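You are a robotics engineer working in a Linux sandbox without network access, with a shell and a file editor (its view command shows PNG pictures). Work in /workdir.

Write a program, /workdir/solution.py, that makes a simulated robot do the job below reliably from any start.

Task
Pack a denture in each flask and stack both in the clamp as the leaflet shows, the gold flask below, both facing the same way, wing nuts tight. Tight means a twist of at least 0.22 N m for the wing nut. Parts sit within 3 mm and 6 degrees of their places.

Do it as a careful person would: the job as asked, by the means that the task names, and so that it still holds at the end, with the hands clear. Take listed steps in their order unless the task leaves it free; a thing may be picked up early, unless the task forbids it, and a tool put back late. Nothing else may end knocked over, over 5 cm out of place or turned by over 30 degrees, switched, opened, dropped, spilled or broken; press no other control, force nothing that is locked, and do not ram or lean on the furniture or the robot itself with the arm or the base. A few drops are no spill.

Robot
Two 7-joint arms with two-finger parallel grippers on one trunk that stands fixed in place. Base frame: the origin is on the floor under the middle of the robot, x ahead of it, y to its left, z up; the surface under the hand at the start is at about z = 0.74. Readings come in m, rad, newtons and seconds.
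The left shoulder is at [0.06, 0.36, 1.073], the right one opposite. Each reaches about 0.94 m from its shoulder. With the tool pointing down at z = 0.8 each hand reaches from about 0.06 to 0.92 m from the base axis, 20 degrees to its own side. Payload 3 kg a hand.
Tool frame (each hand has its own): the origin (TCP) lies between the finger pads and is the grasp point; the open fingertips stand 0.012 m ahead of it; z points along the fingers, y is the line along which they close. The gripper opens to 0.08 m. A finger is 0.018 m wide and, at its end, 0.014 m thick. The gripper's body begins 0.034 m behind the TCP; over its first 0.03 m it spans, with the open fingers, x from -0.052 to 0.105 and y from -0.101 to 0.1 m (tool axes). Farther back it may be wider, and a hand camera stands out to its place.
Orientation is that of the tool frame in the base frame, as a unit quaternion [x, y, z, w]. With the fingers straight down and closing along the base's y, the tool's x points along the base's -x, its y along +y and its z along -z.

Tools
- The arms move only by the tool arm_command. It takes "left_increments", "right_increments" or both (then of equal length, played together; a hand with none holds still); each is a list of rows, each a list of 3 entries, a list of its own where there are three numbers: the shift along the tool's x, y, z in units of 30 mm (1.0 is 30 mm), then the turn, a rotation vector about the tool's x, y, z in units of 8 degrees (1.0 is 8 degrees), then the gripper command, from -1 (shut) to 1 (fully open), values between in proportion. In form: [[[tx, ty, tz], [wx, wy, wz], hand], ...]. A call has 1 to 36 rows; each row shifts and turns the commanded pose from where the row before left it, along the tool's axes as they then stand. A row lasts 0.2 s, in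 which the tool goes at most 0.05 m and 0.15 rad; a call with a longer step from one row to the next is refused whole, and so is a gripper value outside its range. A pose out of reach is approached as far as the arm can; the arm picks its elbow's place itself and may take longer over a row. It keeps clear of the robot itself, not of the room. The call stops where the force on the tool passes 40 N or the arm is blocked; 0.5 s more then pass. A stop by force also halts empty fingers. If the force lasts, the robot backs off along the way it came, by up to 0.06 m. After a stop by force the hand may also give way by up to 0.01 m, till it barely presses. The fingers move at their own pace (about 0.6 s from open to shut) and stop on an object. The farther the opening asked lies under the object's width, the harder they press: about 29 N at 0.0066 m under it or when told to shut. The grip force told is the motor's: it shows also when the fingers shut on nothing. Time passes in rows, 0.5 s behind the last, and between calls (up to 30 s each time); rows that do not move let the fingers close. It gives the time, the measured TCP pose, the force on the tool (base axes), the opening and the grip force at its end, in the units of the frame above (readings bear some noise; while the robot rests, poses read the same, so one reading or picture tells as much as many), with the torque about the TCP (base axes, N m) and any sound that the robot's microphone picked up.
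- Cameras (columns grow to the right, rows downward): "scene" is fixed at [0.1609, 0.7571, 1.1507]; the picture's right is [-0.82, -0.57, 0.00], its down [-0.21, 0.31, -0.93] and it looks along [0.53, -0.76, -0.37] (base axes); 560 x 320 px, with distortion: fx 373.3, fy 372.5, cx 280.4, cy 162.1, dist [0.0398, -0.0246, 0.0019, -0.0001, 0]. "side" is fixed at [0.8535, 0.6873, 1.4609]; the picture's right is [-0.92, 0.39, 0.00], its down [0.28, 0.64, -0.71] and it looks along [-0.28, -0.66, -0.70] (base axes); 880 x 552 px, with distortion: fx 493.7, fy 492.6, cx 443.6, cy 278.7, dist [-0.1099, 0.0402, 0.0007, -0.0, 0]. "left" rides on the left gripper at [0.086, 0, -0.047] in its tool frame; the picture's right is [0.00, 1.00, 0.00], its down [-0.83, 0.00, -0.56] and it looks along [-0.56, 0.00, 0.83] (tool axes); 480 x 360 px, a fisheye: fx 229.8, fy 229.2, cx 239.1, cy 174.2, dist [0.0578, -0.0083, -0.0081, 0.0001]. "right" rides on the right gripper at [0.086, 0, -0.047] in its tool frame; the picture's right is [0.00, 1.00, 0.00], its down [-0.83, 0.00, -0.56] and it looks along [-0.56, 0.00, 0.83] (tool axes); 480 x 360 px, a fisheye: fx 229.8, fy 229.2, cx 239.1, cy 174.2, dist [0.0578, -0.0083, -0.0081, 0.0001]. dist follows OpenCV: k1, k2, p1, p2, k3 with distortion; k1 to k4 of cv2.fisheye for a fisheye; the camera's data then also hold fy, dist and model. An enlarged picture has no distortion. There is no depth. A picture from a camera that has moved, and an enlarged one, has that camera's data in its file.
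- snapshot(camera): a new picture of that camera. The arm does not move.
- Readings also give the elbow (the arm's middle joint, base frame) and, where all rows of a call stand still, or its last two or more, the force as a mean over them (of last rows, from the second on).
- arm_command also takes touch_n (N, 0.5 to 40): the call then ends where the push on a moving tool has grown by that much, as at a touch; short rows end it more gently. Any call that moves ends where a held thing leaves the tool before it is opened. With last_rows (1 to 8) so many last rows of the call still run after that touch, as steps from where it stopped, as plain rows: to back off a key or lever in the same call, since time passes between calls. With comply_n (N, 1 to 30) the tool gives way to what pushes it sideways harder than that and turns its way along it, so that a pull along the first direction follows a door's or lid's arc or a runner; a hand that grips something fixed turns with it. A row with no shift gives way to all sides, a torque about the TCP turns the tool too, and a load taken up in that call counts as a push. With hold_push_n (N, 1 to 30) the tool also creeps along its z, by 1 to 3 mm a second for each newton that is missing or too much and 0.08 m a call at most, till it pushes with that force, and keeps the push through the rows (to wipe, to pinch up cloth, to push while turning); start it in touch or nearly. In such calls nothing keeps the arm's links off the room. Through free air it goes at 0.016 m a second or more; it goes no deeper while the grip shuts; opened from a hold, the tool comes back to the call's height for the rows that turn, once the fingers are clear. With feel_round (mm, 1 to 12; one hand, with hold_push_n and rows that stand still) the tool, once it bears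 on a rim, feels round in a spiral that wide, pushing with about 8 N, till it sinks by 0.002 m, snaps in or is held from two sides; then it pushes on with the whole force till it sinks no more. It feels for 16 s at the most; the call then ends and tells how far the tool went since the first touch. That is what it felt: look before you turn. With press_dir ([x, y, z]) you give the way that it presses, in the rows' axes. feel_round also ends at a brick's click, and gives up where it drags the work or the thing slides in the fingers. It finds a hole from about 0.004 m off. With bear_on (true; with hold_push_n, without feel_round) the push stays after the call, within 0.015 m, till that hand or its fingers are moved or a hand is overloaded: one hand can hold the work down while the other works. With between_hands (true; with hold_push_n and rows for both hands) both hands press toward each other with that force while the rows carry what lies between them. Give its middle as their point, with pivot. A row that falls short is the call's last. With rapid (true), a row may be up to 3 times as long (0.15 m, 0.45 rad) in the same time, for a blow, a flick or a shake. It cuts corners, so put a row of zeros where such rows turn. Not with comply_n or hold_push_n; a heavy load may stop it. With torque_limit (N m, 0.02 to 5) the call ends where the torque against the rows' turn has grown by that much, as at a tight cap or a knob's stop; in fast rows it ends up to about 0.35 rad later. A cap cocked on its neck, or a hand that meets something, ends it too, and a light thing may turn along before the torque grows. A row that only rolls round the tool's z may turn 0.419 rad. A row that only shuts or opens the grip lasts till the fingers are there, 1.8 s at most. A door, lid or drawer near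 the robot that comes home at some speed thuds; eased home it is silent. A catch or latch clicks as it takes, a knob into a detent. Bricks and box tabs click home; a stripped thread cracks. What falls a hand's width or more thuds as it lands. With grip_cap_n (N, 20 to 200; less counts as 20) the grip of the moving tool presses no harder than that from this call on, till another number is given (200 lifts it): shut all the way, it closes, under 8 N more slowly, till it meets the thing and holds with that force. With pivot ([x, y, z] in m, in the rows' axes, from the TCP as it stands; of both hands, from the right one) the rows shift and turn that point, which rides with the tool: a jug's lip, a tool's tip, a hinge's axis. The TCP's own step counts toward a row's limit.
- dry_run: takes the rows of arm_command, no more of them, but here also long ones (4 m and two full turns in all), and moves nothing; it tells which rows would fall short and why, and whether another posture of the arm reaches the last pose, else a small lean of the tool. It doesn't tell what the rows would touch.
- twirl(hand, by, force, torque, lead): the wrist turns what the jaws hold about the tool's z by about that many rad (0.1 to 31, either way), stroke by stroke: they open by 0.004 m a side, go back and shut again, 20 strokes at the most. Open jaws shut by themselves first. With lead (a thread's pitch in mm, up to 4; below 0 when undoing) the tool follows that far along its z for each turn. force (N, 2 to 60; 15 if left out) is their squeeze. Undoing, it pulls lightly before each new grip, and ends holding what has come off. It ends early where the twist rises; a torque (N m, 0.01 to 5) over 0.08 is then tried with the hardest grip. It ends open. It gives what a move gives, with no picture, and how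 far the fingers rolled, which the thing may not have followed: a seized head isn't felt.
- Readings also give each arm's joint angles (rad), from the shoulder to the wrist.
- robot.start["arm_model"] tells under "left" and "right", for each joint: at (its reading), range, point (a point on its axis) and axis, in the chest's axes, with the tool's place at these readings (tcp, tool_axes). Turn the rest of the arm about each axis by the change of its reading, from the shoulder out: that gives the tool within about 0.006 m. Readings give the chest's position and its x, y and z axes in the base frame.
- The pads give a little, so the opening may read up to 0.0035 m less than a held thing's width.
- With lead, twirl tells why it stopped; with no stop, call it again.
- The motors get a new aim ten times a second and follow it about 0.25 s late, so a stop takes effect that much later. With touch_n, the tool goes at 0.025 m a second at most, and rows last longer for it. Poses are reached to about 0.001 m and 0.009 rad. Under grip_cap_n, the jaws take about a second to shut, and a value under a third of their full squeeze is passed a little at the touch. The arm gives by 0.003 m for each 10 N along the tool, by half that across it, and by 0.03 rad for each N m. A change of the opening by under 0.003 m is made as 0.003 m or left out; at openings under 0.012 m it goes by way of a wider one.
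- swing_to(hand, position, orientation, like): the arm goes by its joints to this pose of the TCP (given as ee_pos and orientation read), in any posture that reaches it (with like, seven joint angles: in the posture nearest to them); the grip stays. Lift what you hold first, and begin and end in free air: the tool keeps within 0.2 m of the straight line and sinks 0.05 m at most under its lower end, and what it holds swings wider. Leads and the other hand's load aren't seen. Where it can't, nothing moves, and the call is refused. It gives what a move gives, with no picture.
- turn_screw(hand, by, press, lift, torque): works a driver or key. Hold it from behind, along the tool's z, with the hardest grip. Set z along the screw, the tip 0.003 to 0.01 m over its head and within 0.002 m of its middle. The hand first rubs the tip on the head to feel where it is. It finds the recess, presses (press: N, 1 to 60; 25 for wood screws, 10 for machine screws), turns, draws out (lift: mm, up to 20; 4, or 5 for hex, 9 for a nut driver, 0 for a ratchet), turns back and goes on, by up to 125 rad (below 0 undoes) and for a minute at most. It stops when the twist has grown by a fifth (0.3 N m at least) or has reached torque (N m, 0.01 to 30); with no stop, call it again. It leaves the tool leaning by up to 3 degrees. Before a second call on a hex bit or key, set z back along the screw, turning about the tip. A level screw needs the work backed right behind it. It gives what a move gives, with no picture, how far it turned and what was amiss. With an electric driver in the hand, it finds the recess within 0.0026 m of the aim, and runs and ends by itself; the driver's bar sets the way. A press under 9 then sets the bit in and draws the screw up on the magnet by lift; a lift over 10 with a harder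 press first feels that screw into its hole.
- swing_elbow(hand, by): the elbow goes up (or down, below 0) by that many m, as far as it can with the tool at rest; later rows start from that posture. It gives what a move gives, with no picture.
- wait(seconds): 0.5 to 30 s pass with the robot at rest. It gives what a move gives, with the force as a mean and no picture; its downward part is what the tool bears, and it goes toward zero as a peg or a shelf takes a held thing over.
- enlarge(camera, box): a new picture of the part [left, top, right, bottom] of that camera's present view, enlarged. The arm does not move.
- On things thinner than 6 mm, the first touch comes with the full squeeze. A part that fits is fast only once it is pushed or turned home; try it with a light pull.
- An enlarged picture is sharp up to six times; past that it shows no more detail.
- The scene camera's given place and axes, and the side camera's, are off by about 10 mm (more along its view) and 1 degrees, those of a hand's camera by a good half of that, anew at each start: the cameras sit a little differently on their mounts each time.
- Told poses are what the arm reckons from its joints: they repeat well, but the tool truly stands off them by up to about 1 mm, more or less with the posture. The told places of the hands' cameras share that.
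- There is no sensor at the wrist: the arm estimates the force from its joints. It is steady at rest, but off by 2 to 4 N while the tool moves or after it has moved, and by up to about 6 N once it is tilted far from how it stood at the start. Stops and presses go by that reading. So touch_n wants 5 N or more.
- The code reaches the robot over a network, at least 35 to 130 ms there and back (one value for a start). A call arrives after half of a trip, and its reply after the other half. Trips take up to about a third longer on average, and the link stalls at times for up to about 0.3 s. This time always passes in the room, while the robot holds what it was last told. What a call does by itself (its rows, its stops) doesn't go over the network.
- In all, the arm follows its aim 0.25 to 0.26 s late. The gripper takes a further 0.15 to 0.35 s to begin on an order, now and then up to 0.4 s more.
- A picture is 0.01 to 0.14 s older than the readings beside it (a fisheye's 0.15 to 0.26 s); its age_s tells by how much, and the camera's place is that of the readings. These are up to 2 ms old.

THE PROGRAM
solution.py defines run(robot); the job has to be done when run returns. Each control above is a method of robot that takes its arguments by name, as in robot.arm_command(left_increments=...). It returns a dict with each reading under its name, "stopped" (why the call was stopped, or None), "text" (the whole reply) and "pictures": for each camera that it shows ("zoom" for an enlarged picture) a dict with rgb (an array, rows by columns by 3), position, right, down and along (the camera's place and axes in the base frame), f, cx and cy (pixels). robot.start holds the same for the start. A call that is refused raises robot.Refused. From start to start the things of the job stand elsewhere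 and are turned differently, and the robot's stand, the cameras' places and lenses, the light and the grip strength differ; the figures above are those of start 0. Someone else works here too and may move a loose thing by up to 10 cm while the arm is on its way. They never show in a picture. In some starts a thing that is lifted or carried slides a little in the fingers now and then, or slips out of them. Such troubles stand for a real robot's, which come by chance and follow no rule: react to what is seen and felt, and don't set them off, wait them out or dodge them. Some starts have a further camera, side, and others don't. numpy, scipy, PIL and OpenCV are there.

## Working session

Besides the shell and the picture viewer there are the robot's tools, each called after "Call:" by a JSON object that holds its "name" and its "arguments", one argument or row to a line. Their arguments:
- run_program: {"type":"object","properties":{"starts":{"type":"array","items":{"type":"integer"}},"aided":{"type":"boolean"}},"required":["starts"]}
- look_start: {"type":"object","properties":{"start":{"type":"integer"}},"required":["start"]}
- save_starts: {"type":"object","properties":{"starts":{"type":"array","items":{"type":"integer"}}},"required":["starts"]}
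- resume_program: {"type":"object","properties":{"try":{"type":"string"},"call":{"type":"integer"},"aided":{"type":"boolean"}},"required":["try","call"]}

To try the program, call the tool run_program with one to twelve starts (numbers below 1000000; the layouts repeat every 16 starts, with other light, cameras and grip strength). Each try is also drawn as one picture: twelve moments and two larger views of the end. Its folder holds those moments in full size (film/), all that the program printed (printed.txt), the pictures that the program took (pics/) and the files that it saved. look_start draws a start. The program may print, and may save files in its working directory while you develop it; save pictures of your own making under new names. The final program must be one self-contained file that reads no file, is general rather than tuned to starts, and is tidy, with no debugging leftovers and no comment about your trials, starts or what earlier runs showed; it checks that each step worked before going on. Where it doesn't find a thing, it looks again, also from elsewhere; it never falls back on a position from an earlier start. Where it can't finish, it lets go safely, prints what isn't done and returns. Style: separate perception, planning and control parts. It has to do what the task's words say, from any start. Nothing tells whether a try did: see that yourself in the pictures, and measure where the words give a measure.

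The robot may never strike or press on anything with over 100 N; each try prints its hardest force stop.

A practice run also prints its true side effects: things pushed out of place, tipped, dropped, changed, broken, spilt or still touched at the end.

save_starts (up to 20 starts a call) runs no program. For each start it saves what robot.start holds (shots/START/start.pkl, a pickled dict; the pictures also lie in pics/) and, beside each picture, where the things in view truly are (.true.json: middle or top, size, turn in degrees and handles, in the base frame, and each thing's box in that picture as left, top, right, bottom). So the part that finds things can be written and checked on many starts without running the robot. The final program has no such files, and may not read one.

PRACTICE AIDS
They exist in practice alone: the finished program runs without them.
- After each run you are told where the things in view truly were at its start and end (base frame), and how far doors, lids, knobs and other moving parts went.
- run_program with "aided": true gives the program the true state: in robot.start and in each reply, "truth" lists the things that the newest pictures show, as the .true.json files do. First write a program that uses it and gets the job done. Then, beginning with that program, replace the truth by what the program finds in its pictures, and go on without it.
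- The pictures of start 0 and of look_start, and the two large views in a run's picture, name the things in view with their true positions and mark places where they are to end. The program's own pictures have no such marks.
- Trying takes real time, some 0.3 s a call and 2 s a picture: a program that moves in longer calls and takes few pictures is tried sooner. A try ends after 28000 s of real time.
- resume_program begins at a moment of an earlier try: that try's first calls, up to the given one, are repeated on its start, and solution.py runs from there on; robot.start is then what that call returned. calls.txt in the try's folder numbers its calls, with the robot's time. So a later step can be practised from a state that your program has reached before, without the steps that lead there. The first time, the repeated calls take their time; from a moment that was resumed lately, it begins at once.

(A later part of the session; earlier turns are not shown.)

```bash
cd /workdir && sed -n 1180,1720p solution.py
```

```text
    def cost(self, side, tool, gap):
        """How awkward a pose of the tool is; infinite if it is out of reach or the arm would touch something."""
        key = side, gap, *np.round(tool.ravel(), 4)
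        if key not in self.costs:
            self.costs[key] = self.assess(side, tool, finger_boxes(gap))
        return self.costs[key]

    def assess(self, side, tool, fingers):
        def local(points, above=0.0):
            return np.ascontiguousarray(apply(inverse(tool), points[points[:, 2] > above]).T)

        hand_z = apply(tool, HAND_CORNERS)[:, 2].min()
        finger_z = tool[2, 3] + (fingers * tool[2, :3]).min(1).sum(1).min()
        if min(finger_z + 2.5 * MM, hand_z) < TABLE_Z + self.margin:
            return np.inf
        finger_room = box_clearance(fingers, local(self.close, finger_z - 0.5 * MM))
        posture = finger_room > self.margin - 2.2 * MM and Posture(side, tool)
        if not (posture and posture.reachable):
            return np.inf
        room = min(hand_z - TABLE_Z + 3 * MM, box_clearance(HAND_BOXES, local(self.near, hand_z - 0.014)),
                   posture.clearance(local(self.tall)), posture.wall_room(tool) - 8 * MM)
        above = room > self.margin and Posture(side, at_least(tool, POST_TOP + 0.08))
        if not above or above.stretch > 0.712:
            return np.inf
        return (posture.strain + min(6 * (above.joints[6] - posture.joints[6]) ** 2, 6) + 4 * max(-tool[2, 0], 0)
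                + 4 * max(1 - finger_room / 0.005, 0) ** 2 + 6 * max(1 - room / 0.014, 0) ** 2 + 12 * max(1 - room / 0.006, 0))


@dataclass(frozen=True)
class Grip:
    """A way to pinch a part, in its frame, in millimetres and degrees."""
    at: tuple               # the middle between the two contacts
    direction: float        # along which the fingers close
    width: float
    height: float           # how far the pinched faces reach above the contacts
    depth: float            # how far the fingertips may reach below them
    cost: float = 0.0
    under: bool = False     # whether the hand comes from the part's underside

    def frames(self):
        """The two poses, half a turn apart, of a tool that stands square on the contacts."""
        return [shift(*np.array(self.at) * MM) @ turn(z=(self.direction + flip) * DEG) @ (np.eye(4) if self.under else DOWN)
                for flip in (-90, 90)]


def wall_grips(z, height, depth, narrow):
    """Pinches of a flask's wall; its narrow facets cost extra."""
    facets = [(0, 38.6, 90, 0), (0, -38.6, 90, narrow)]
    for side in (-1, 1):
        facets += [(side * 18.8, -35.3, side * -68.7, 2 * narrow), (side * 32.4, -25.8, side * -40.6, 2 * narrow),
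                   (side * 42.6, 10, 0, narrow)]
    return [Grip((x, y, z), direction, 7, height, depth, cost) for x, y, direction, cost in facets]


def ridge_grips(z, depth, extra):
    return [Grip((0, 1, z), 90, 45.5 + extra, 2.5, depth), Grip((0, 8, z), 0, 51 + extra, 2.5, depth, 0.3)] + [
        Grip((side * -3.9, 3.2, z), side * -50.7, 53.5 + extra, 2.5, depth, 0.2) for side in (-1, 1)]


def round_grips(z, width, height, depth, cost=0.0):
    return [Grip((0, 0, z), direction, width, height, depth, cost) for direction in range(0, 180, 15)]


GRIPS = {
    BOTTOM: wall_grips(23, 3, 8.5, 0.5),
    TOP: wall_grips(32.5, 1, 3.7, 2.5),
    LID: [Grip((0, 0, 15.5), 90, 14.8, 1.5, 3), Grip((0, 0, 15.5), 0, 32.8, 1.5, 3, 0.5)],
    MOULD: ridge_grips(23.5, 3.4, 0),
    DENTURE: ridge_grips(5.5, 3.8, 5.4),
    DISC: round_grips(9, 12, 2, 4.2),
    BAR: [Grip((x, 0, 6), 90, 40, 2, 4.5, abs(x) / 7) for x in range(-60, 61, 15)],
    SPRING: round_grips(15, 18, 4, 12),
    WASHER: round_grips(3.5, 24, 3, 2.8),
    BOARD: [replace(grip, at=(x, y, 14)) for grip in round_grips(14, 6.2, 2, 3.4) for x, y in PEGS[:4]],
    NUT: [Grip((0, 0, 5), 90, 17, 4, 4.2), Grip((0, 0, 16.5), 0, 36.2, 2, 12, 1.0)],
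}
UNDER_GRIPS = {kind: [replace(grip, under=True) for grip in grips] for kind, grips in {
    BOTTOM: [Grip((0, 26.7, 4), 90, 34, 4, 4)],
    TOP: [Grip((x, y, 12), direction, 15, 5, 4)
          for x, y, direction in ((0, 35.5, 90), (0, -34.5, 90), (-38.3, 10, 0), (38.3, 10, 0))],
    LID: [Grip((0, 0, 3.5), 90, 70, 2.5, 2.4)],
    MOULD: [Grip((0, 0, 7), 90, 68, 6, 6)],
    DENTURE: ridge_grips(4, 4, 5.4),
    DISC: round_grips(2, 40, 2, 3),
    BAR: GRIPS[BAR],
}.items()}


@dataclass
class Pinch:
    """How a part is taken: where the tool stands, and how the part then sits in the tool frame."""
    side: str
    grip: Grip
    tool: np.ndarray
    held: np.ndarray
    opening: float
    cost: float

    @property
    def way_up(self):
        """The steepest way in which the pads slide off the part."""
        return unit((0, 0, 1) - self.tool[2, 1] * self.tool[:3, 1])

    def following(self, planned, pose):
        """The same pinch of a part found a little off its planned pose. The tool keeps its lean, and so its room."""
        at = np.array(self.grip.at) * MM
        tool = shift(*apply(pose, at)) @ turn(z=turn_between(planned, pose)[2]) @ shift(*-apply(planned, at)) @ self.tool
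        return replace(self, tool=tool, held=inverse(tool) @ pose @ inverse(planned) @ self.tool @ self.held)


def release_opening(grip):
    return max(grip.width + 6, 14) * MM


def distrust(thing, tool):
    """What it costs to reach for a thing much as in a try that failed."""
    return sum(15 * max(1 - np.linalg.norm(turn_between(tool, failed)) / (30 * DEG), 0)
               for failed in thing.failures if distance(tool, failed) < 0.025)


def pinches(thing, grip, attitudes, offsets):
    """Ways to realise a grip. An attitude is a lean about the pads' axis and two skews of that axis, in degrees."""
    at = np.array(grip.at) * MM
    slacks = [(5, 2.5)] + [(10, 0.0)] * (grip not in UNDER_GRIPS[BOTTOM])       # a finger barely fits in the slot
    ground = thing.pose if thing.kind.small else shift(z=TABLE_Z)               # a large part has floors of its own
    depths = (1, 4, 9) if tilt_of(ground) > 8 * DEG else (grip.depth, 0.6 * grip.depth)
    if grip.under:
        ground = raised(ground, thing.kind.height) @ DOWN
    depths = {min(depth * MM, apply(ground, at)[2] - TABLE_Z - 0.6 * MM) for depth in depths}
    for square, (lean, spin, skew) in itertools.product(grip.frames(), attitudes):
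        on_thing = square @ turn(skew * DEG, 0, spin * DEG) @ turn(y=lean * DEG)
        tool = thing.pose @ on_thing
        rise_x, rise_y, rise_z = (ground @ on_thing)[2, :3]
        if max(rise_z, tool[2, 2]) > -np.cos(61 * DEG) or abs(rise_y) > 0.6:
            continue
        sides = [side for side in SIDES if Posture(side, tool @ shift(z=-PAD_TIP)).reachable]
        awkward = (grip.cost + min((lean / 25) ** 2, 5) + (abs(spin) + abs(skew)) / 4 + 3 * (1 + rise_z) + 8 * abs(rise_y)
                   + distrust(thing, tool))
        for depth, aside in itertools.product(depths, np.array(offsets) * MM):
            room = depth - (PAD_HALF_WIDTH - aside) * abs(rise_x) - (grip.width / 2 + 17) * MM * abs(rise_y)
            cover = min(room / -rise_z + 1.5 * MM * abs(rise_x), 12 * MM)
            hold = cover + (grip.height - grip.width / 2 * np.sin(abs(skew) * DEG)) * MM
            if hold > 1.5 * MM:
                reach = shift(aside * np.copysign(1, rise_x), 0, cover - PAD_TIP)
                for side, (slack, extra) in itertools.product(sides, slacks):
                    yield Pinch(side, grip, tool @ reach, inverse(square @ turn(y=lean * DEG) @ reach),
                                max(grip.width + slack, 14) * MM, awkward + abs(aside) * 100 + 12 * MM / hold + extra)


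def plan_pinch(thing, obstacles, onward, square=False):
    """The easiest way to take a thing, counting what onward(pinch, limit) asks for letting it go."""
    if not thing.kind.period and tilt_of(thing.pose) > 4 * DEG:
        thing.pose = thing.pose @ turn(z=np.arctan2(thing.pose[2, 1], thing.pose[2, 0]))
    skews = list(itertools.product((0, 7), range(-21, 22, 7))) if thing.kind.small else [(0, 0)]
    plain = [(lean, 0, 0) for lean in (0, -10, 10, -22, 22, -35, 35)], (0, 3.5)
    fine = [(lean, *skew) for lean in range(-180, 180, 5) for skew in skews], (0, -3.5, 3.5, -6.5, 6.5)
    origin = Surroundings(obstacles, thing.middle)
    grips = (UNDER_GRIPS if thing.overturned else GRIPS)[thing.kind][:1 if square else None]
    best, best_cost = None, np.inf
    for search in [([(0, 0, 0)], (0,))] if square else (plain, fine):
        choices = [pinch for grip in grips for pinch in pinches(thing, grip, *search)]
        for pinch in sorted(choices, key=lambda pinch: pinch.cost):
            if pinch.cost > best_cost - 0.3:
                break
            cost = pinch.cost + origin.cost(pinch.side, pinch.tool, pinch.opening)
            if cost < best_cost:
                cost += onward(pinch, best_cost - cost)
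            if cost < best_cost:
                best, best_cost = replace(pinch, cost=cost), cost
        if best_cost < 10:
            break
    return best


class Places:
    """Poses in which a part may be let go, as (pose, cost) pairs."""

    def __init__(self, poses, obstacles, margin=2.5 * MM):
        self.poses = poses
        self.around = cache(lambda x, y: Surroundings(obstacles, (x, y), margin))

    def best(self, side, grip, held, limit=np.inf):
        """The cost and pose that suit a part held so; no pose if none costs less than the limit."""
        chosen = None
        for pose, cost in self.poses:
            if cost < limit:
                cost += self.around(*pose[:2, 3].round(2)).cost(side, pose @ inverse(held), release_opening(grip))
            if cost < limit:
                limit, chosen = cost, pose
        return (np.inf if chosen is None else limit), chosen

    def cost(self, pinch, limit):
        return self.best(pinch.side, pinch.grip, pinch.held, limit)[0]


def twins(kind, pose):
    """The poses in which a part may be let go for a seat, with costs. Some fall shut from a slant, as on a hinge."""
    edge, height = {DISC: (20, 0), LID: (42, 6.8)}.get(kind, (0, 0))
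    targets = []
    for slant in (0, -7, 7, -11, 11, -15, 15) if edge else (0,):
        hinge = shift(0, -np.sign(slant) * edge * MM, height * MM)
        targets += [(pose @ hinge @ turn(x=slant * DEG) @ inverse(hinge) @ turn(z=yaw), abs(slant) / 4 + slant / 30)
                    for yaw in np.arange(0, 2 * np.pi - 1e-6, kind.period or 15 * DEG)]
    return targets


def free_spots(side, obstacles, radius, count=5):
    """Bare places on the table that an arm reaches with ease, the best first."""
    spots = grid_moves((0.16, 0.2), 0.02, np.eye(3)[:2]) + (0.55, 0.14 * OUTWARD[side], TABLE_Z)
    room = cKDTree(obstacles[:, :2]).query(spots[:, :2])[0] - radius
    headroom = cKDTree(obstacles[obstacles[:, 2] > TABLE_Z + 0.05, :2]).query(spots[:, :2])[0]
    merit = np.minimum(room, 0.04) + 0.5 * np.minimum(headroom, 0.14) - 0.15 * np.maximum(abs(spots[:, 1]), 0.08)
    usable = room > min(0.008, room.max() - MM)
    chosen = []
    for spot in spots[usable][np.argsort(-merit[usable])]:
        if len(chosen) < count and all(np.linalg.norm(spot - other) > 0.11 for other in chosen):
            chosen.append(spot)
    return chosen


def landings(kind, grip, held):
    """Poses over the origin in which a part held so can be let go on a table, with costs; the flattest first."""
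    hand = np.vstack([HAND_CORNERS, box_corners(finger_boxes(release_opening(grip)))])
    options = []
    for lean in np.arange(-60, 61, 2.5):
        tool = DOWN @ turn(y=lean * DEG)
        pose = tool @ held
        foot, lowest = kind.foot(pose), apply(tool, hand)[:, 2].min() - 0.1 * MM
        options.append((shift(*-apply(pose, kind.mesh.middle)[:2], -min(foot, lowest)) @ pose,
                        abs(tilt_of(pose) / DEG - 180 * grip.under) / 3 + (lean / 40) ** 2 + 300 * max(foot - lowest, 0)))
    return sorted(options, key=lambda option: option[1])


def resting_places(side, thing, grip, held, obstacles):
    """Where a part held so can be stood on the table."""
    spots = free_spots(side, obstacles, thing.kind.mesh.radius + 0.01)
    poses = [(shift(*spot) @ turn(z=yaw * DEG) @ pose, 3 * cost + 0.4 * rank)
             for pose, cost in landings(thing.kind, grip, held)[:20]
             for rank, spot in enumerate(spots) for yaw in range(0, 360, 30)]
    return Places([(pose, cost + distrust(thing, pose @ inverse(held))) for pose, cost in poses], obstacles, 0)


def plan_detour(thing, obstacles):
    """The easiest way to take a thing and stand it on the table. A spring on its side may be stood on either end."""
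    def plan(pose):
        guise = replace(thing, pose=pose)
        pinch = plan_pinch(guise, obstacles, lambda pinch, _: landings(thing.kind, pinch.grip, pinch.held)[0][1])
        return pinch, guise.pose

    poses = [thing.pose]
    if thing.kind is SPRING and tilt_of(thing.pose) > 70 * DEG:
        poses.append(thing.pose @ shift(z=SPRING.height) @ DOWN)
    best, thing.pose = min(map(plan, poses), key=lambda option: option[0].cost if option[0] else np.inf)
    return best


def plan_handover(side, kind, grip, held):
    """How the other hand can take a part that is held by its underside: the pose of the giving tool, and the pinch."""
    other = SIDES[side == SIDES[0]]
    giving = finger_boxes(release_opening(grip))
    takes = []
    for take in GRIPS[kind]:
        opening = (take.width + 14) * MM
        for frame in take.frames():
            frame = frame @ shift(z=take.depth * MM - PAD_TIP)
            room = min(box_clearance(giving, apply(held @ frame, box_corners(finger_boxes(gap))).T)
                       for gap in (take.width * MM, opening))
            if room > 3 * MM:
                takes.append(Pinch(other, take, frame, inverse(frame), opening, take.cost + 5 * max(1 - room / 0.03, 0)))
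    best, best_cost = None, np.inf
    for roll in np.arange(0, 360, 20) * DEG:
        pose = MEETING @ turn(x=OUTWARD[side] * np.pi / 2) @ turn(z=roll) @ shift(*-kind.mesh.middle)
        offer = Posture(side, pose @ inverse(held))
        for take in takes if offer.reachable else ():
            posture = Posture(other, pose @ take.tool)
            cost = take.cost + sum(arm.strain + abs(arm.joints[6] - ROLL_MIDDLE) / 2 for arm in (offer, posture))
            if posture.reachable and cost < best_cost:
                best, best_cost = (pose @ inverse(held), replace(take, tool=pose @ take.tool, cost=cost)), cost
    return best


def hemmed_in(thing, detour):
    """Whether its surroundings leave no way to take a thing, or for the bar or a small part only a risky one."""
    limit = 9 if thing.kind is BAR else 16 if thing.kind.small else np.inf
    return detour is None or detour.cost > limit and detour.cost > plan_detour(replace(thing), np.zeros((0, 3))).cost + 5


def plan_haul(thing, sledge, scene, moves, limit):
    """How to slide a flat part, the sledge, by one of the moves so that a thing then costs less than the limit to take.

    The thing is the sledge itself, or lies on or against it.
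    """
    riders = [sledge] + scene.riders(sledge, 0.5)
    cargo = highest(np.vstack([part.surface[:0 if part is thing else None] for part in riders]), 3 * MM)
    staying = scene.obstacles(thing, *riders)
    heavy = cKDTree(scene.obstacles(sledge, *(part for part in scene.loose if part.kind.small))[:, :2])
    best, best_cost = None, np.inf
    for move in moves:
        moved = replace(sledge, pose=nudged(sledge.pose, move))
        pushed = [part for part in scene.loose if part.kind.small and part not in riders and part.overlap(moved) > 0]
        if thing in pushed or heavy.query(moved.surface[:, :2])[0].min() < 3 * MM:
            continue
        pose = nudged(thing.pose, move * (thing in riders))
        if thing not in riders and tilt_of(pose) < 75 * DEG:
            pose = levelled(pose, TABLE_Z)
        after = plan_detour(replace(thing, pose=pose, failures=()), np.vstack([staying, cargo + move]))
        there = Surroundings(staying, moved.middle)
        pinch = after and after.cost < limit and plan_pinch(sledge, scene.obstacles(sledge), lambda pinch, _: np.mean(
            [there.cost(pinch.side, nudged(pinch.tool, share * move), pinch.opening) for share in (0.15, 0.33, 0.66, 1)]))
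        if pinch and after.cost + pinch.cost + 4 * len(pushed) < best_cost:
            best, best_cost = (pinch, move), after.cost + pinch.cost + 4 * len(pushed)
    return best


def plan_sweep(thing, obstacles):
    """How shut fingers can push a thing toward the open: the side, and the tool's first and last pose."""
    body, radius = thing.surface, thing.kind.mesh.radius
    foot, top = body[:, 2].min(), body[:, 2].max()
    half = 0.06 * (thing.kind is BAR)       # seen from above, a thing is a line of twice this length with a rim round it
    spine = thing.middle + np.outer(np.linspace(-half, half, 15), thing.pose[:3, 0])
    before, after = Surroundings(np.vstack([obstacles, body]), thing.middle), Surroundings(obstacles, thing.middle)
    trees = [cKDTree(obstacles[obstacles[:, 2] > z, :2]) for z in (foot + 4 * MM, TABLE_Z + 0.06)]
    tips = box_corners(finger_boxes(0)[::3])
    leans = [np.eye(4)] + [turn(*rim * lean * DEG) for lean in (12, 21, 32, 45) for rim in circle(1, count=8)]
    options = []
    for way, length in itertools.product(yaw_of(thing.pose) + np.arange(0, 360, 15 if half else 30) * DEG,
                                         (0.035,) if thing.kind.small else (0.035, 0.055)):
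        ahead, aside = turn(z=way)[:3, :2].T
        track = (spine + np.outer((0, length / 2, length), ahead)[:, None])[..., :2]
        low, tall = (np.minimum(tree.query(track)[0], track[..., 1] - WALL_Y) for tree in trees)
        room, headroom = low.min(1) - (radius - half), tall.max(1)
        if room[1:].min() < min(room[0], 0) + MM or ahead[1] < -0.2 and spine[:, 1].min() < WALL_Y + 0.15:
            continue
        gain = 200 * min(room[2], 0.02) + 100 * (headroom[2] - headroom[0]) - 2 * ahead[0]
        lane = body[abs((body - thing.middle) @ aside) < 0.02] - thing.middle
        for z in np.linspace(foot + 3.5 * MM, top - 3 * MM, 3):
            rear = (lane[lane[:, 2] + thing.middle[2] > z - 4 * MM] @ ahead).min(initial=0)
            for lean, quarter in itertools.product(leans, range(4)):
                tool = lean @ turn(z=way + quarter * np.pi / 2) @ DOWN
                corners = apply(tool, tips)
                place = thing.middle + (rear - (corners @ ahead).max() - 4 * MM) * ahead
                start = shift(*place[:2], z - corners[:, 2].min()) @ tool
                cost = 300 * (z - foot) + 10 * (1 - lean[2, 2]) + distrust(thing, start) - gain
                options.append((cost, start, (length + 4 * MM) * ahead))
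    best, best_cost = None, np.inf
    for (cost, start, move), side in itertools.product(sorted(options, key=lambda option: option[0]), SIDES):
        for around, share in ((before, 0), (after, 1)):
            if cost < best_cost:
                cost += around.cost(side, raised(nudged(start, share * move), -3.4 * MM), 0)
        if cost < best_cost:
            best, best_cost = (side, start, nudged(start, move)), cost
    return best


def middle_spin(side, point):
    """The spin of a tool at this point that leaves the last joint in the middle of its range."""
    x, y, _ = point - shoulder_of(side)
    return np.arctan2(y, x) + OUTWARD[side] * ROLL_MIDDLE


def lean_and_spin(side, tool):
    """A tool's attitude as a lean from the vertical and a spin that the last joint can follow."""
    axis = np.cross((0, 0, -1), tool[:3, 2])
    lean = unit(axis) * np.arccos(np.clip(-tool[2, 2], -1, 1))
    middle = middle_spin(side, tool[:3, 3])
    return np.r_[lean[:2], middle + wrap(yaw_of(turn(*-lean) @ tool @ DOWN) - middle)]


class Linkage:
    """An arm's joints, as the robot describes them."""

    def __init__(self, side, start):
        self.side, self.chest = side, shift(*start["chest position"])
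        self.model = {name: np.array(values) for name, values in start["arm_model"][side].items()}

    def tool_at(self, joints):
        pose = self.chest
        for point, axis, angle in zip(self.model["point"], self.model["axis"], joints - self.model["at"]):
            pose = pose @ shift(*point) @ turn(*axis * angle) @ shift(*-point)
        return pose @ pose_of(self.model["tool_axes"].T, self.model["tcp"])

    def joints_near(self, tool, like, stiffness=0.3):
        """Joint angles, off their ends and like the given ones, that come nearest to a pose; stiffness weighs its attitude."""
        def miss(joints):
            pose = self.tool_at(joints)
            return np.r_[(pose - tool)[:3, 3], stiffness * turn_between(tool, pose), 0.005 * (joints - wished)]

        low, high = self.model["range"].T
        wished = np.clip(like, low + 0.25, high - 0.25)
        return least_squares(miss, wished, bounds=(low + 0.2, high - 0.2)).x

    def joints_for(self, tool, bound_for):
        """Joint angles for a pose, such that the arm goes on from there to another with its elbow upright."""
        return self.joints_near(tool, Posture(self.side, bound_for).joints)

    def way(self, start, end):
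        """The tool's poses while the joints go straight from one posture to another."""
        return [self.tool_at(joints) for joints in np.linspace(start, end, 14)[1:-1]]


def plan_stroke(side, nut):
    """Where the tool takes a nut on its post, and how far the wrist can then turn it."""
    last = middle_spin(side, nut[:3, 3]) - np.pi / 2
    angle = (yaw_of(nut) - last - 0.7) % np.pi + 0.7
    return shift(*nut[:3, 3]) @ shift(z=PAD_TIP + 2.5 * MM) @ turn(z=last + angle) @ DOWN, angle


def path_between(side, start, end, step, turn_step=0.13):
    """Poses along a straight line, the wrist turning the way that keeps it off its limit."""
    first, last = (np.r_[pose[:3, 3], lean_and_spin(side, pose)] for pose in (start, end))
    if abs(wrap(last[5] - first[5])) < 1.0:
        last[5] = first[5] + wrap(last[5] - first[5])
    count = int(max(distance(start, end) / step, np.linalg.norm(last[3:] - first[3:]) * 1.05 / turn_step)) + 1
    return [shift(*state[:3]) @ turn(*state[3:5]) @ turn(z=state[5]) @ DOWN
            for state in np.linspace(first, last, count + 1)[1:]]


@dataclass
class Step:
    """One picture of the leaflet: a part, and how it sits on the part of an earlier step."""
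    kind: Kind
    colour: str
    support: int            # how many steps back; 0 for the clamp
    rise: float             # above the support's foot, mm
    entry: float = 0.0      # how far above its seat the part first meets the stack, mm
    posts: tuple = ()       # the posts that it slides over


def leaflet_steps():
    steps = []
    for colour, support, rise in (("gold", 0, 14), ("silver", 1, 11.8)):
        steps += [Step(BOTTOM, colour, support, rise, 8), Step(DISC, "gold", 1, 8.8, 5), Step(MOULD, "gold", 2, 13, 20),
                  Step(DENTURE, "red", 1, 19.3, 8), Step(TOP, colour, 4, 27, 23), Step(LID, colour, 1, 29.2, 7)]
    steps.append(Step(BAR, "any", 1, 11.8, posts=(0, 1)))
    steps += [Step(SPRING, "red", 1 + post, 11.8, posts=(post,)) for post in (0, 1)]
    steps += [Step(WASHER, "silver", 2, 22, posts=(post,)) for post in (0, 1)]
    return steps + [Step(NUT, "gold", 2, 14.4, posts=(post,)) for post in (0, 1)]


# =============================================================================
# Control
# =============================================================================

class Mishap(Exception):
    """Something turned out other than planned; the job looks again and retries."""


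class OutOfReach(Mishap):
    """An arm fell short of its goal."""


@dataclass
class Load:
    """What a hand holds, and its pose in the tool frame."""
    thing: Thing
    grip: Grip
    pose: np.ndarray


class Arm:
    def __init__(self, robot, side):
        self.robot, self.side = robot, side
        self.reply = robot.start
        self.lens = robot.snapshot(camera=side)["pictures"][side]
        self.linkage = Linkage(side, robot.start)
        self.mount = NOMINAL_MOUNT
        self.opening = self.gap
        self.load = None

    def reading(self, name):
        return np.array(self.reply[f"{self.side}_{name}"])

    @property
    def gap(self):
        return float(self.reading("finger_gap"))

    @property
    def joints(self):
        return self.reading("joint angles")

    @property
    def tool(self):
        return pose_of(Rotation.from_quat(self.reading("orientation")).as_matrix(), self.reading("ee_pos"))

    @property
    def hand(self):
        """The triangles of the palm and the fingers, a little enlarged, in the tool frame."""
        return np.concatenate([PALM.triangles, Mesh(finger_faces(self.gap - 1.5 * MM)).triangles * (1.05, 1.03, 1.1)])

    @property
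    def pushing(self):
        return np.linalg.norm(self.reading("force")) > 14

    def send(self, steps, **guards):
        """Play steps given in the tool frame. Returns whether a guard or an obstacle ended them early."""
        jaws = float(np.clip(self.opening / 0.04 - 1, -1, 1))
        rows = [[(step[:3, 3] / 0.03).tolist(), (turn_between(np.eye(4), step) / (8 * DEG)).tolist(), jaws]
                for step in steps]
        for first in range(0, len(rows), 36):
            if self.take_reply(self.robot.arm_command(**{f"{self.side}_increments": rows[first:first + 36]}, **guards)):
                return True
        return False

    def take_reply(self, reply):
        """Note the readings after a motion. Returns why it was stopped, if it was."""
        self.reply = reply
        if self.load:
            thing = self.load.thing
            thing.pose = self.tool @ self.load.pose
            if self.gap < min(0.3 * self.load.grip.width, 2.5) * MM:
                self.load = None
                raise Mishap(f"the {thing.kind.name} slipped out of the fingers")
            if "left the tool" in (reply["stopped"] or ""):
                self.send([np.eye(4)] * 6)
                raise Mishap(f"the {thing.kind.name} slid in the fingers")
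        return reply["stopped"]

    def move(self, *waypoints, step=0.045, **guards):
        """Go through the waypoints. Without guards, being stopped is a mishap."""
        poses = [self.tool]
        for waypoint in waypoints:
            poses += path_between(self.side, poses[-1], waypoint, step)
        stopped = self.send([inverse(here) @ there for here, there in zip(poses, poses[1:])], **guards)
        if stopped and not guards:
            raise Mishap(f"the {self.side} arm was stopped: {self.reply['stopped']}")
        if not stopped and distance(self.tool, poses[-1]) > 10 * MM:
            raise OutOfReach(f"the {self.side} arm can't reach its goal")
        return stopped

    def creep(self, *waypoints):
        """Go slowly where there is little room, and stop at a touch."""
        if self.move(*waypoints, step=0.01, touch_n=14) or self.pushing:
            raise Mishap(f"something is in the way of the {self.side} hand")

    def settle(self, goal, tolerance=0.4 * MM):
        """Go to a pose in free air, correcting what the joints' friction leaves over."""
        for _ in range(4):
            self.move(goal, step=0.025)
            if self.pushing:
                raise Mishap(f"something is in the way of the {self.side} hand")
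            if np.linalg.norm((self.tool - goal)[:2, 3]) < tolerance and distance(self.tool, goal) < 1.5 * MM:
```

```bash
cd /workdir && sed -n 1720,2100p solution.py
```

```text
            if np.linalg.norm((self.tool - goal)[:2, 3]) < tolerance and distance(self.tool, goal) < 1.5 * MM:
                return
        if distance(self.tool, goal) > 3 * MM:
            raise OutOfReach(f"the {self.side} arm can't reach its goal")

    @property
    def outline(self):
        """The corners of the hand and its load, in the tool frame."""
        return np.vstack([HAND_CORNERS, apply(self.load.pose, self.load.thing.kind.mesh.corners)]) if self.load else HAND_CORNERS

    def clear_height(self, tool):
        """The height at which a tool of this attitude, and its load, pass over the posts."""
        return max(POST_TOP + 0.025 - (self.outline @ tool[2, :3]).min(), POST_TOP + 0.055)

    def wall_shortfall(self, tools):
        """By how much these poses of the tool come too near the wall to be passed at speed."""
        return max(0, *(0.03 - Posture(self.side, tool).wall_room(tool, self.outline) for tool in tools))

    def rise_to(self, height, step=0.045):
        """Go straight up; at the end of a joint or of the reach, go on by the joints and let the hand turn."""
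        goal = at_least(self.tool, height)
        if distance(self.tool, goal) < 4 * MM:
            return
        try:
            self.move(goal, step=step)
        except OutOfReach:
            joints = self.linkage.joints_near(goal, self.joints, 0.04)
            self.swing(self.linkage.tool_at(joints), joints)

    def swing(self, goal, joints):
        """Go by the joints to a pose, or as near to it as they come; by rows along that way if that is refused."""
        for pose in (goal, self.linkage.tool_at(joints)):
            with suppress(self.robot.Refused):
                if self.take_reply(self.robot.swing_to(hand=self.side, position=pose[:3, 3].tolist(), like=joints.tolist(),
                                                       orientation=Rotation.from_matrix(pose[:3, :3]).as_quat().tolist())):
                    raise Mishap(f"the {self.side} arm was stopped: {self.reply['stopped']}")
                return
        self.move(*(at_least(pose, self.clear_height(pose)) for pose in self.linkage.way(self.joints, joints)), goal)

    def travel(self, goal, bound_for=None):
        """Go up, over everything, and down to the goal, in a posture that suits the pose that is to follow.

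        Near the wall the arm swings farther in, and creeps the rest of the way.
        """
        bound_for = goal if bound_for is None else bound_for
        height = max(self.clear_height(self.tool), self.clear_height(goal))
        self.rise_to(height)
        joints = self.linkage.joints_for(at_least(goal, height), bound_for)
        way = self.linkage.way(self.joints, joints)
        inward = self.wall_shortfall([self.tool, *way, goal])
        if not inward and np.linalg.norm((self.tool - goal)[:2, 3]) < 0.11 and abs(joints - self.joints).max() < 0.5:
            self.move(at_least(goal, height), goal, step=0.025)
            return
        sag = max(0, *(self.clear_height(pose) - pose[2, 3] for pose in way))
        self.rise_to(self.tool[2, 3] + sag)
        above = raised(at_least(goal, height), sag)
        start, end = (nudged(pose, (0, inward * (pose[1, 3] < WALL_Y + 0.4), 0)) for pose in (self.tool, above))
        if inward:
            self.move(start, step=0.02)
        self.swing(end, self.linkage.joints_for(end, bound_for))
        if inward:
            self.creep(above)
        if distance(self.tool, goal) > 4 * MM or not self.load and abs(self.gap - self.opening) > 2 * MM:
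            self.move(goal, step=0.02)

    def park(self):
        goal = shift(*PARKED * (1, OUTWARD[self.side], 1)) @ DOWN
        if distance(self.tool, goal) > 0.04:
            self.travel(goal)

    def open_to(self, opening):
        self.opening, self.load = opening, None
        self.send([np.eye(4)])

    def close_on(self, thing, pinch, way):
        """Come the last bit from the given direction and shut the fingers on a thing."""
        self.settle(nudged(pinch.tool, 0.022 * way), 0.8 * MM)
        self.move(*(nudged(pinch.tool, rest * MM * way) for rest in (3, 1, 0)), step=0.004, touch_n=9)
        if distance(self.tool, pinch.tool) > 2.5 * MM:
            raise Mishap(f"something is in the way of the {thing.kind.name}")
        self.open_to(0)
        if not -4.5 < self.gap / MM - pinch.grip.width < 5:
            raise Mishap(f"the fingers missed the {thing.kind.name}")
        self.load = Load(thing, pinch.grip, inverse(self.tool) @ pinch.tool @ pinch.held)

    def enlarge(self, middle, half):
        """A picture of a square part of the hand camera's view."""
        height, width = self.lens["rgb"].shape[:2]
        middle = np.clip(middle, half, (width - half, height - half))
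        shot = self.robot.enlarge(camera=self.side, box=[*(middle - half).tolist(), *(middle + half).tolist()])
        shot = shot["pictures"]["zoom"]
        axes = Rotation.from_matrix(np.stack([shot["right"], shot["down"], shot["along"]], 1)).as_matrix()
        tool = pose_of(axes @ NOMINAL_MOUNT[:3, :3].T, self.reading("ee_pos"))
        return Picture(shot["rgb"], shot["f"], (shot["cx"], shot["cy"]), tool @ self.mount, apply(tool, self.hand))

    def sees(self, tool, points):
        """The share of the points that neither the hand nor its load would hide, with the tool in this pose."""
        triangles = np.concatenate([self.hand, apply(self.load.pose, self.load.thing.kind.mesh.triangles)])
        return 1 - hidden(apply(inverse(tool @ self.mount), points), apply(inverse(self.mount), triangles)).mean()

    def look(self, points, margin):
        """A picture that frames the points with a margin round them."""
        points = (points[:, None] + grid_moves([margin] * 3, margin) * 0.8).reshape(-1, 3)
        local = apply(inverse(self.tool @ self.mount), points)
        angles = np.minimum(np.arctan2(np.hypot(local[:, 0], local[:, 1]), local[:, 2]), 1.2)
        angles *= np.polyval([*self.lens["dist"][::-1], 1], angles ** 2)
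        pixels = unit(local[:, :2]) * angles[:, None] * self.lens["f"] + (self.lens["cx"], self.lens["cy"])
        low, high = np.clip([pixels.min(0), pixels.max(0)], (35, 10), (445, 325))
        half = np.clip((high - low).max() / 2, 40, 130)
        return self.enlarge(np.minimum((low + high) / 2, (445 - half, 325 - half)), half)

    def look_at(self, thing, margin=8 * MM):
        return self.look(apply(thing.pose, thing.kind.mesh.corners), margin)

    def calibrate(self):
        """Find where the hand's camera really sits by looking at the fingers."""
        for lean in (50, 35, 20):
            self.move(shift(0.36, 0.22 * OUTWARD[self.side], 1.06) @ turn(y=lean * DEG) @ DOWN)
            shots = []
            for opening in (0.02, 0.08):
                self.open_to(opening)
                self.open_to(opening)
                for finger in (-1, 1):
                    picture = self.enlarge((self.lens["cx"] + finger * 2350 * (opening / 2 + 0.01), 280), 65)
                    shots.append((Picture(picture.rgb, picture.focal, picture.centre, NOMINAL_MOUNT), self.gap))
            fit = calibrate_mount(shots)
            if fit.score > 0.7:
                self.mount = fit.pose
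                return
        raise Mishap(f"the {self.side} camera doesn't show the fingers")

    def survey(self, offset):
        """Triples of pictures that cover this arm's half of the bench."""
        self.opening = 0.08
        triples = []
        for x, y, lean, row in ((0.42, 0.115, 18, 110), (0.58, 0.115, 14, 110), (0.69, 0.115, 0, 125),
                                (0.72, 0.34, 2, 120), (0.58, 0.34, 14, 110), (0.42, 0.34, 18, 110)):
            wider = 8 * (y > 0.3)       # so that tall things at the bench's edge show
            triples.append([])
            for back, aside in ((0, 0), (0, 0.04), (0.04, 0)):
                eye = shift(x - back - offset, (y + aside - offset) * OUTWARD[self.side], 1.09)
                self.travel(eye @ turn(y=lean * DEG) @ DOWN @ shift(*-NOMINAL_MOUNT[:3, 3]))
                triples[-1].append(self.enlarge((240 + 2 * wider * OUTWARD[self.side], row), 100 + wider))
        return triples

    def check_load(self, blockers):
        """Measure how the load sits in the fingers."""
        kind, believed = self.load.thing.kind, self.load.pose
        pinch = apply(believed, np.array(self.load.grip.at) * MM)

        def look(margin):
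            picture = self.look_at(self.load.thing, margin)
            return picture.variant(blockers, picture.pose @ inverse(self.mount))

        def search(picture, sags, span, play):
            guesses = [shift(*pinch) @ turn(x * DEG, y * DEG) @ shift(*-pinch) @ believed for x, y in sags]
            return locate(kind.mesh, [picture], guesses, (span, 2 * MM, span),
                          [span / 8, 0.3 * MM, span / 5, play, play, 2 * DEG], 4, np.array(self.load.grip.at) * MM)

        close = look(7 * MM)
        fits = [search(close, [(0, 0)], 3 * MM, play) for play in (0.02 * DEG, 3 * DEG)]
        if plainest(fits).score < 0.55:
            wide = look(18 * MM)
            fits += [search(wide, [(0, 0)], 12 * MM, 0.5 * DEG),
                     search(wide, itertools.product(range(-21, 22, 7), range(-42, 43, 7)), 12 * MM, 4 * DEG)]
        fit = plainest(fits)
        if fit.score < (0.36 if fit is fits[0] else 0.46):
            raise Mishap(f"the {kind.name} can't be made out in the fingers")
        self.load.pose = nearest_twin(kind, fit.pose, believed)
        self.load.thing.pose = self.tool @ self.load.pose


class Worker:
    """Finds, takes and sets down parts with both arms."""

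    LEEWAY = 42 * MM                # how far the peg board may end from its place

    def __init__(self, robot):
        self.robot = robot
        self.arms = {side: Arm(robot, side) for side in SIDES}
        self.scene = Scene()
        self.surveys = 0
        self.handled = None         # the thing that was reached for last
        self.hauled = np.zeros(3)   # how far the peg board has been slid

    def call_arm(self, side):
        """An arm with the bench to itself."""
        for other in self.arms.values():
            if other.side != side:
                other.park()
        return self.arms[side]

    def survey(self):
        offset = 0.015 * (self.surveys % 3)
        self.surveys += 1
        self.scene.read_survey([triple for side in SIDES for triple in self.call_arm(side).survey(offset)])

    def unblocked(self, pictures, thing, absent=None):
        return [picture.variant(self.scene.blockers(thing, absent)) for picture in pictures]

    def check_load(self, arm):
        arm.check_load(self.scene.blockers(arm.load.thing))

    def track(self, thing, pictures, span, floor=0.45):
        """Update a thing's pose from pictures. It keeps its height, and a round thing its turn about its own axis."""
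        pictures = self.unblocked(pictures, thing)
        level = tilt_of(thing.pose) < 4 * DEG
        yaws = (0, -6, 6) if span > 8 * MM and thing.kind.period else (0,)
        fit = locate(thing.kind.mesh, pictures, [thing.pose @ turn(z=yaw * DEG) for yaw in yaws],
                     (span, span, 2 * MM * (len(pictures) > 1)), FLAT_DOUBT if level else FREE_DOUBT, 2, (0, 0, 0))
        fit = plainest([polish(thing.kind.mesh, pictures, pose) for pose in (fit.pose, thing.pose)])
        if fit.score < floor:
            raise Mishap(f"the {thing.kind.name} isn't where it was")
        pose, sight = nearest_twin(thing.kind, fit.pose, thing.pose), thing.middle - pictures[-1].eye
        rise = thing.kind.foot(pose) - thing.kind.foot(thing.pose)
        thing.pose = levelled(pose, thing.pose[2, 3]) if level else nudged(pose, -rise * sight / sight[2])

    def view(self, point, radius):
        """Enlarged pictures of a place from two sides."""
        arm = self.call_arm("left" if point[1] > 0 else "right")
        arm.opening = 0.08
        x, y, _ = np.maximum(point, (0, WALL_Y + 0.22, 0)) - shoulder_of(arm.side)
        pictures = []
        for aside in (-0.05, 0.05):
            arm.travel(shift(*shoulder_of(arm.side)[:2], 1.01) @ turn(z=np.arctan2(y, x))
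                       @ shift(np.clip(np.hypot(x, y) + 0.02, 0.34, 0.74), aside) @ DOWN)
            pictures.append(arm.look(point[None], radius))
        return pictures

    def inspect(self, thing, span=8 * MM):
        """Whether a close look confirms a part near its place; it also settles how the part lies."""
        pictures = self.view(thing.middle, thing.kind.mesh.radius + span + 12 * MM)
        fit = fit_anyhow(thing.kind, self.unblocked(pictures, thing), thing.middle, (span, span, min(span, 20 * MM)))
        found = replace(thing, pose=grounded(thing.kind, fit.pose))
        if self.scene.buries(found):
            return False
        beneath = [shows_through(found, other, self.unblocked(pictures, other, thing))
                   for other in self.scene.things if other is not thing and other.overlap(found) > 0.3]
        least = 0.72 if self.scene.floats(found) else 0.45 if thing.kind.small else 0.5
        floor = max([least] + [score + 0.1 for score in beneath])
        unmistakable = fit.score > 0.65 and not thing.kind.small and not thing.kind.two_coloured
        if fit.score < floor or not unmistakable and colour_share(thing.kind, thing.colour, fit.pose, pictures) < 0.25:
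            return False
        thing.pose, thing.score = found.pose, fit.score
        return True

    def grasp(self, thing, pinch):
        """Shut the fingers on a thing, looking at it on the way down."""
        arm, self.handled, planned = self.call_arm(pinch.side), thing, thing.pose
        arm.opening = pinch.opening
        thing.failures += (pinch.tool,)
        arm.travel(raised(pinch.tool, 0.1), pinch.tool)
        self.track(thing, [arm.look_at(thing, 15 * MM)], 12 * MM)
        arm.creep(nudged(pinch.following(planned, thing.pose).tool, 0.03 * pinch.way_up))
        self.track(thing, [arm.look_at(thing)], 4 * MM)
        arm.close_on(thing, pinch.following(planned, thing.pose), pinch.way_up)
        thing.failures = ()
        return arm

    def pick(self, thing, pinch):
        """Take a thing and lift it clear of its neighbours."""
        arm = self.grasp(thing, pinch)
        arm.move(nudged(arm.tool, 0.02 * pinch.way_up), step=0.005)
        arm.move(raised(arm.tool, 0.04), step=0.015)
        self.check_load(arm)
        return arm

    def turn_over(self, giver):
        """Pass a part that is held by its underside to the other hand, and return that arm."""
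        load = giver.load
        plan = plan_handover(giver.side, load.thing.kind, load.grip, load.pose)
        if plan is None:
            raise Mishap(f"no way to turn the {load.thing.kind.name} over")
        offer, pinch = plan
        taker = self.arms[pinch.side]
        taker.opening = pinch.opening
        giver.travel(offer)
        self.check_load(giver)
        pinch.tool = load.thing.pose @ inverse(pinch.held)
        spare, opening = taker, pinch.opening
        try:
            taker.travel(pinch.tool @ shift(z=-0.12), pinch.tool)
            taker.creep(pinch.tool @ shift(z=-0.03))
            taker.close_on(load.thing, pinch, -pinch.tool[:3, 2])
            spare, opening = giver, release_opening(load.grip)
        finally:
            spare.open_to(opening)
            spare.move(spare.tool @ shift(z=-0.14), step=0.01)
            spare.park()
        self.check_load(taker)
        return taker

    def lower(self, arm, target, force):
        """Lower the load onto its target. Returns how far above it the load came to rest."""
        arm.move(raised(arm.tool, target[2, 3] - arm.load.thing.pose[2, 3] - 2.5 * MM), step=0.0025, touch_n=force)
        return arm.load.thing.pose[2, 3] - target[2, 3]

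    def insert(self, arm, seat):
        """Lower the load into its seat, feeling round for the way in where it catches."""
        for _ in range(3):
            if self.lower(arm, seat, 12) < 2.8 * MM:
                return
            arm.send([np.eye(4)] * 2, hold_push_n=8, feel_round=3)
            arm.move(raised(arm.tool, 2 * MM))
        raise Mishap(f"the {arm.load.thing.kind.name} won't go home")

    def let_go(self, arm):
        arm.open_to(release_opening(arm.load.grip))
        arm.move(raised(arm.tool, 0.03), step=0.01)

    def put_down(self, arm):
        """Stand the load on a bare place of the table, as nearly level as can be."""
        thing, grip, held = arm.load.thing, arm.load.grip, arm.load.pose
        _, place = resting_places(arm.side, thing, grip, held, self.scene.obstacles(thing)).best(arm.side, grip, held)
        if place is None:
            raise Mishap(f"no room for the {thing.kind.name}")
        tool = place @ inverse(held)
        thing.failures += (tool,)
        arm.travel(raised(tool, 0.06), tool)
        self.lower(arm, place, 8)
        self.let_go(arm)
        thing.pose, thing.failures = place, ()

    def haul(self, thing, detour):
        """Slide the bar, or the peg board by a small part, if that makes the part much easier to take. Returns whether it did."""
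        if thing.kind is BAR:
            sledge, moves = thing, np.outer((-0.16, -0.11, -0.07, 0.07, 0.11, 0.16), thing.pose[:3, 0] * (1, 1, 0))
        else:
            sledge = next((part for part in self.scene.loose
                           if thing.kind.small and part.kind is BOARD and distance(part.pose, thing.pose) < 0.11), None)
            moves = np.c_[circle(self.LEEWAY)[::3], np.zeros(8)] - self.hauled
        moves = moves[np.linalg.norm(moves, axis=1) > 0.02]
        plan = sledge and plan_haul(thing, sledge, self.scene, moves, detour.cost - 5 if detour else np.inf)
        if not plan:
            return False
        riders = self.scene.riders(sledge, 0.5)
        arm = self.grasp(sledge, plan[0])
        before = arm.tool
        try:
            arm.move(nudged(before, plan[1]), step=0.003, touch_n=15)
        finally:
            move = (arm.tool - before)[:3, 3] * (1, 1, 0)
            self.hauled += move * (sledge.kind is BOARD)
            for rider in riders:
                rider.pose = nudged(rider.pose, move)
            arm.open_to(plan[0].opening)
        return True

    def sweep(self, thing, detour):
        """Push a thing that can't be taken toward the open with shut fingers. Returns whether it did."""
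        plan = (thing.failures or not detour) and plan_sweep(thing, self.scene.obstacles(thing))
        if not plan:
            return False
        side, start, end = plan
        arm, self.handled = self.call_arm(side), thing
        arm.opening = 0
        arm.travel(raised(start, 0.1), start)
        planned = thing.middle
        thing.failures += (start,)
        arm.creep(raised(start, 0.035))
        self.track(thing, [arm.look_at(thing)], 6 * MM)
        start, end = (nudged(tool, (thing.middle - planned) * (1, 1, 0)) for tool in (start, end))
        arm.creep(raised(start, 0.025), start)
        arm.move(end, step=0.003, touch_n=9 if thing.kind.small else 14)
        thing.pose, thing.failures = nudged(thing.pose, 0.9 * (arm.tool - start)[:3, 3]), ()
        return True

    def loosen(self, thing):
        """Make room round a thing that is hemmed in. Returns the easiest way to take it then."""
        pinch = plan_detour(thing, self.scene.obstacles(thing))
        for remedy in (self.haul, self.sweep, self.sweep):
            if hemmed_in(thing, pinch) and remedy(thing, pinch):
                if not self.inspect(thing, 30 * MM):
                    raise Mishap(f"the {thing.kind.name} isn't where it was pushed")
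                pinch = plan_detour(thing, self.scene.obstacles(thing))
        return pinch

    def set_aside(self, thing):
        """Stand a thing on a bare place, the right way up, to take it again from there."""
        pinch = self.loosen(thing)
        if pinch is None:
```

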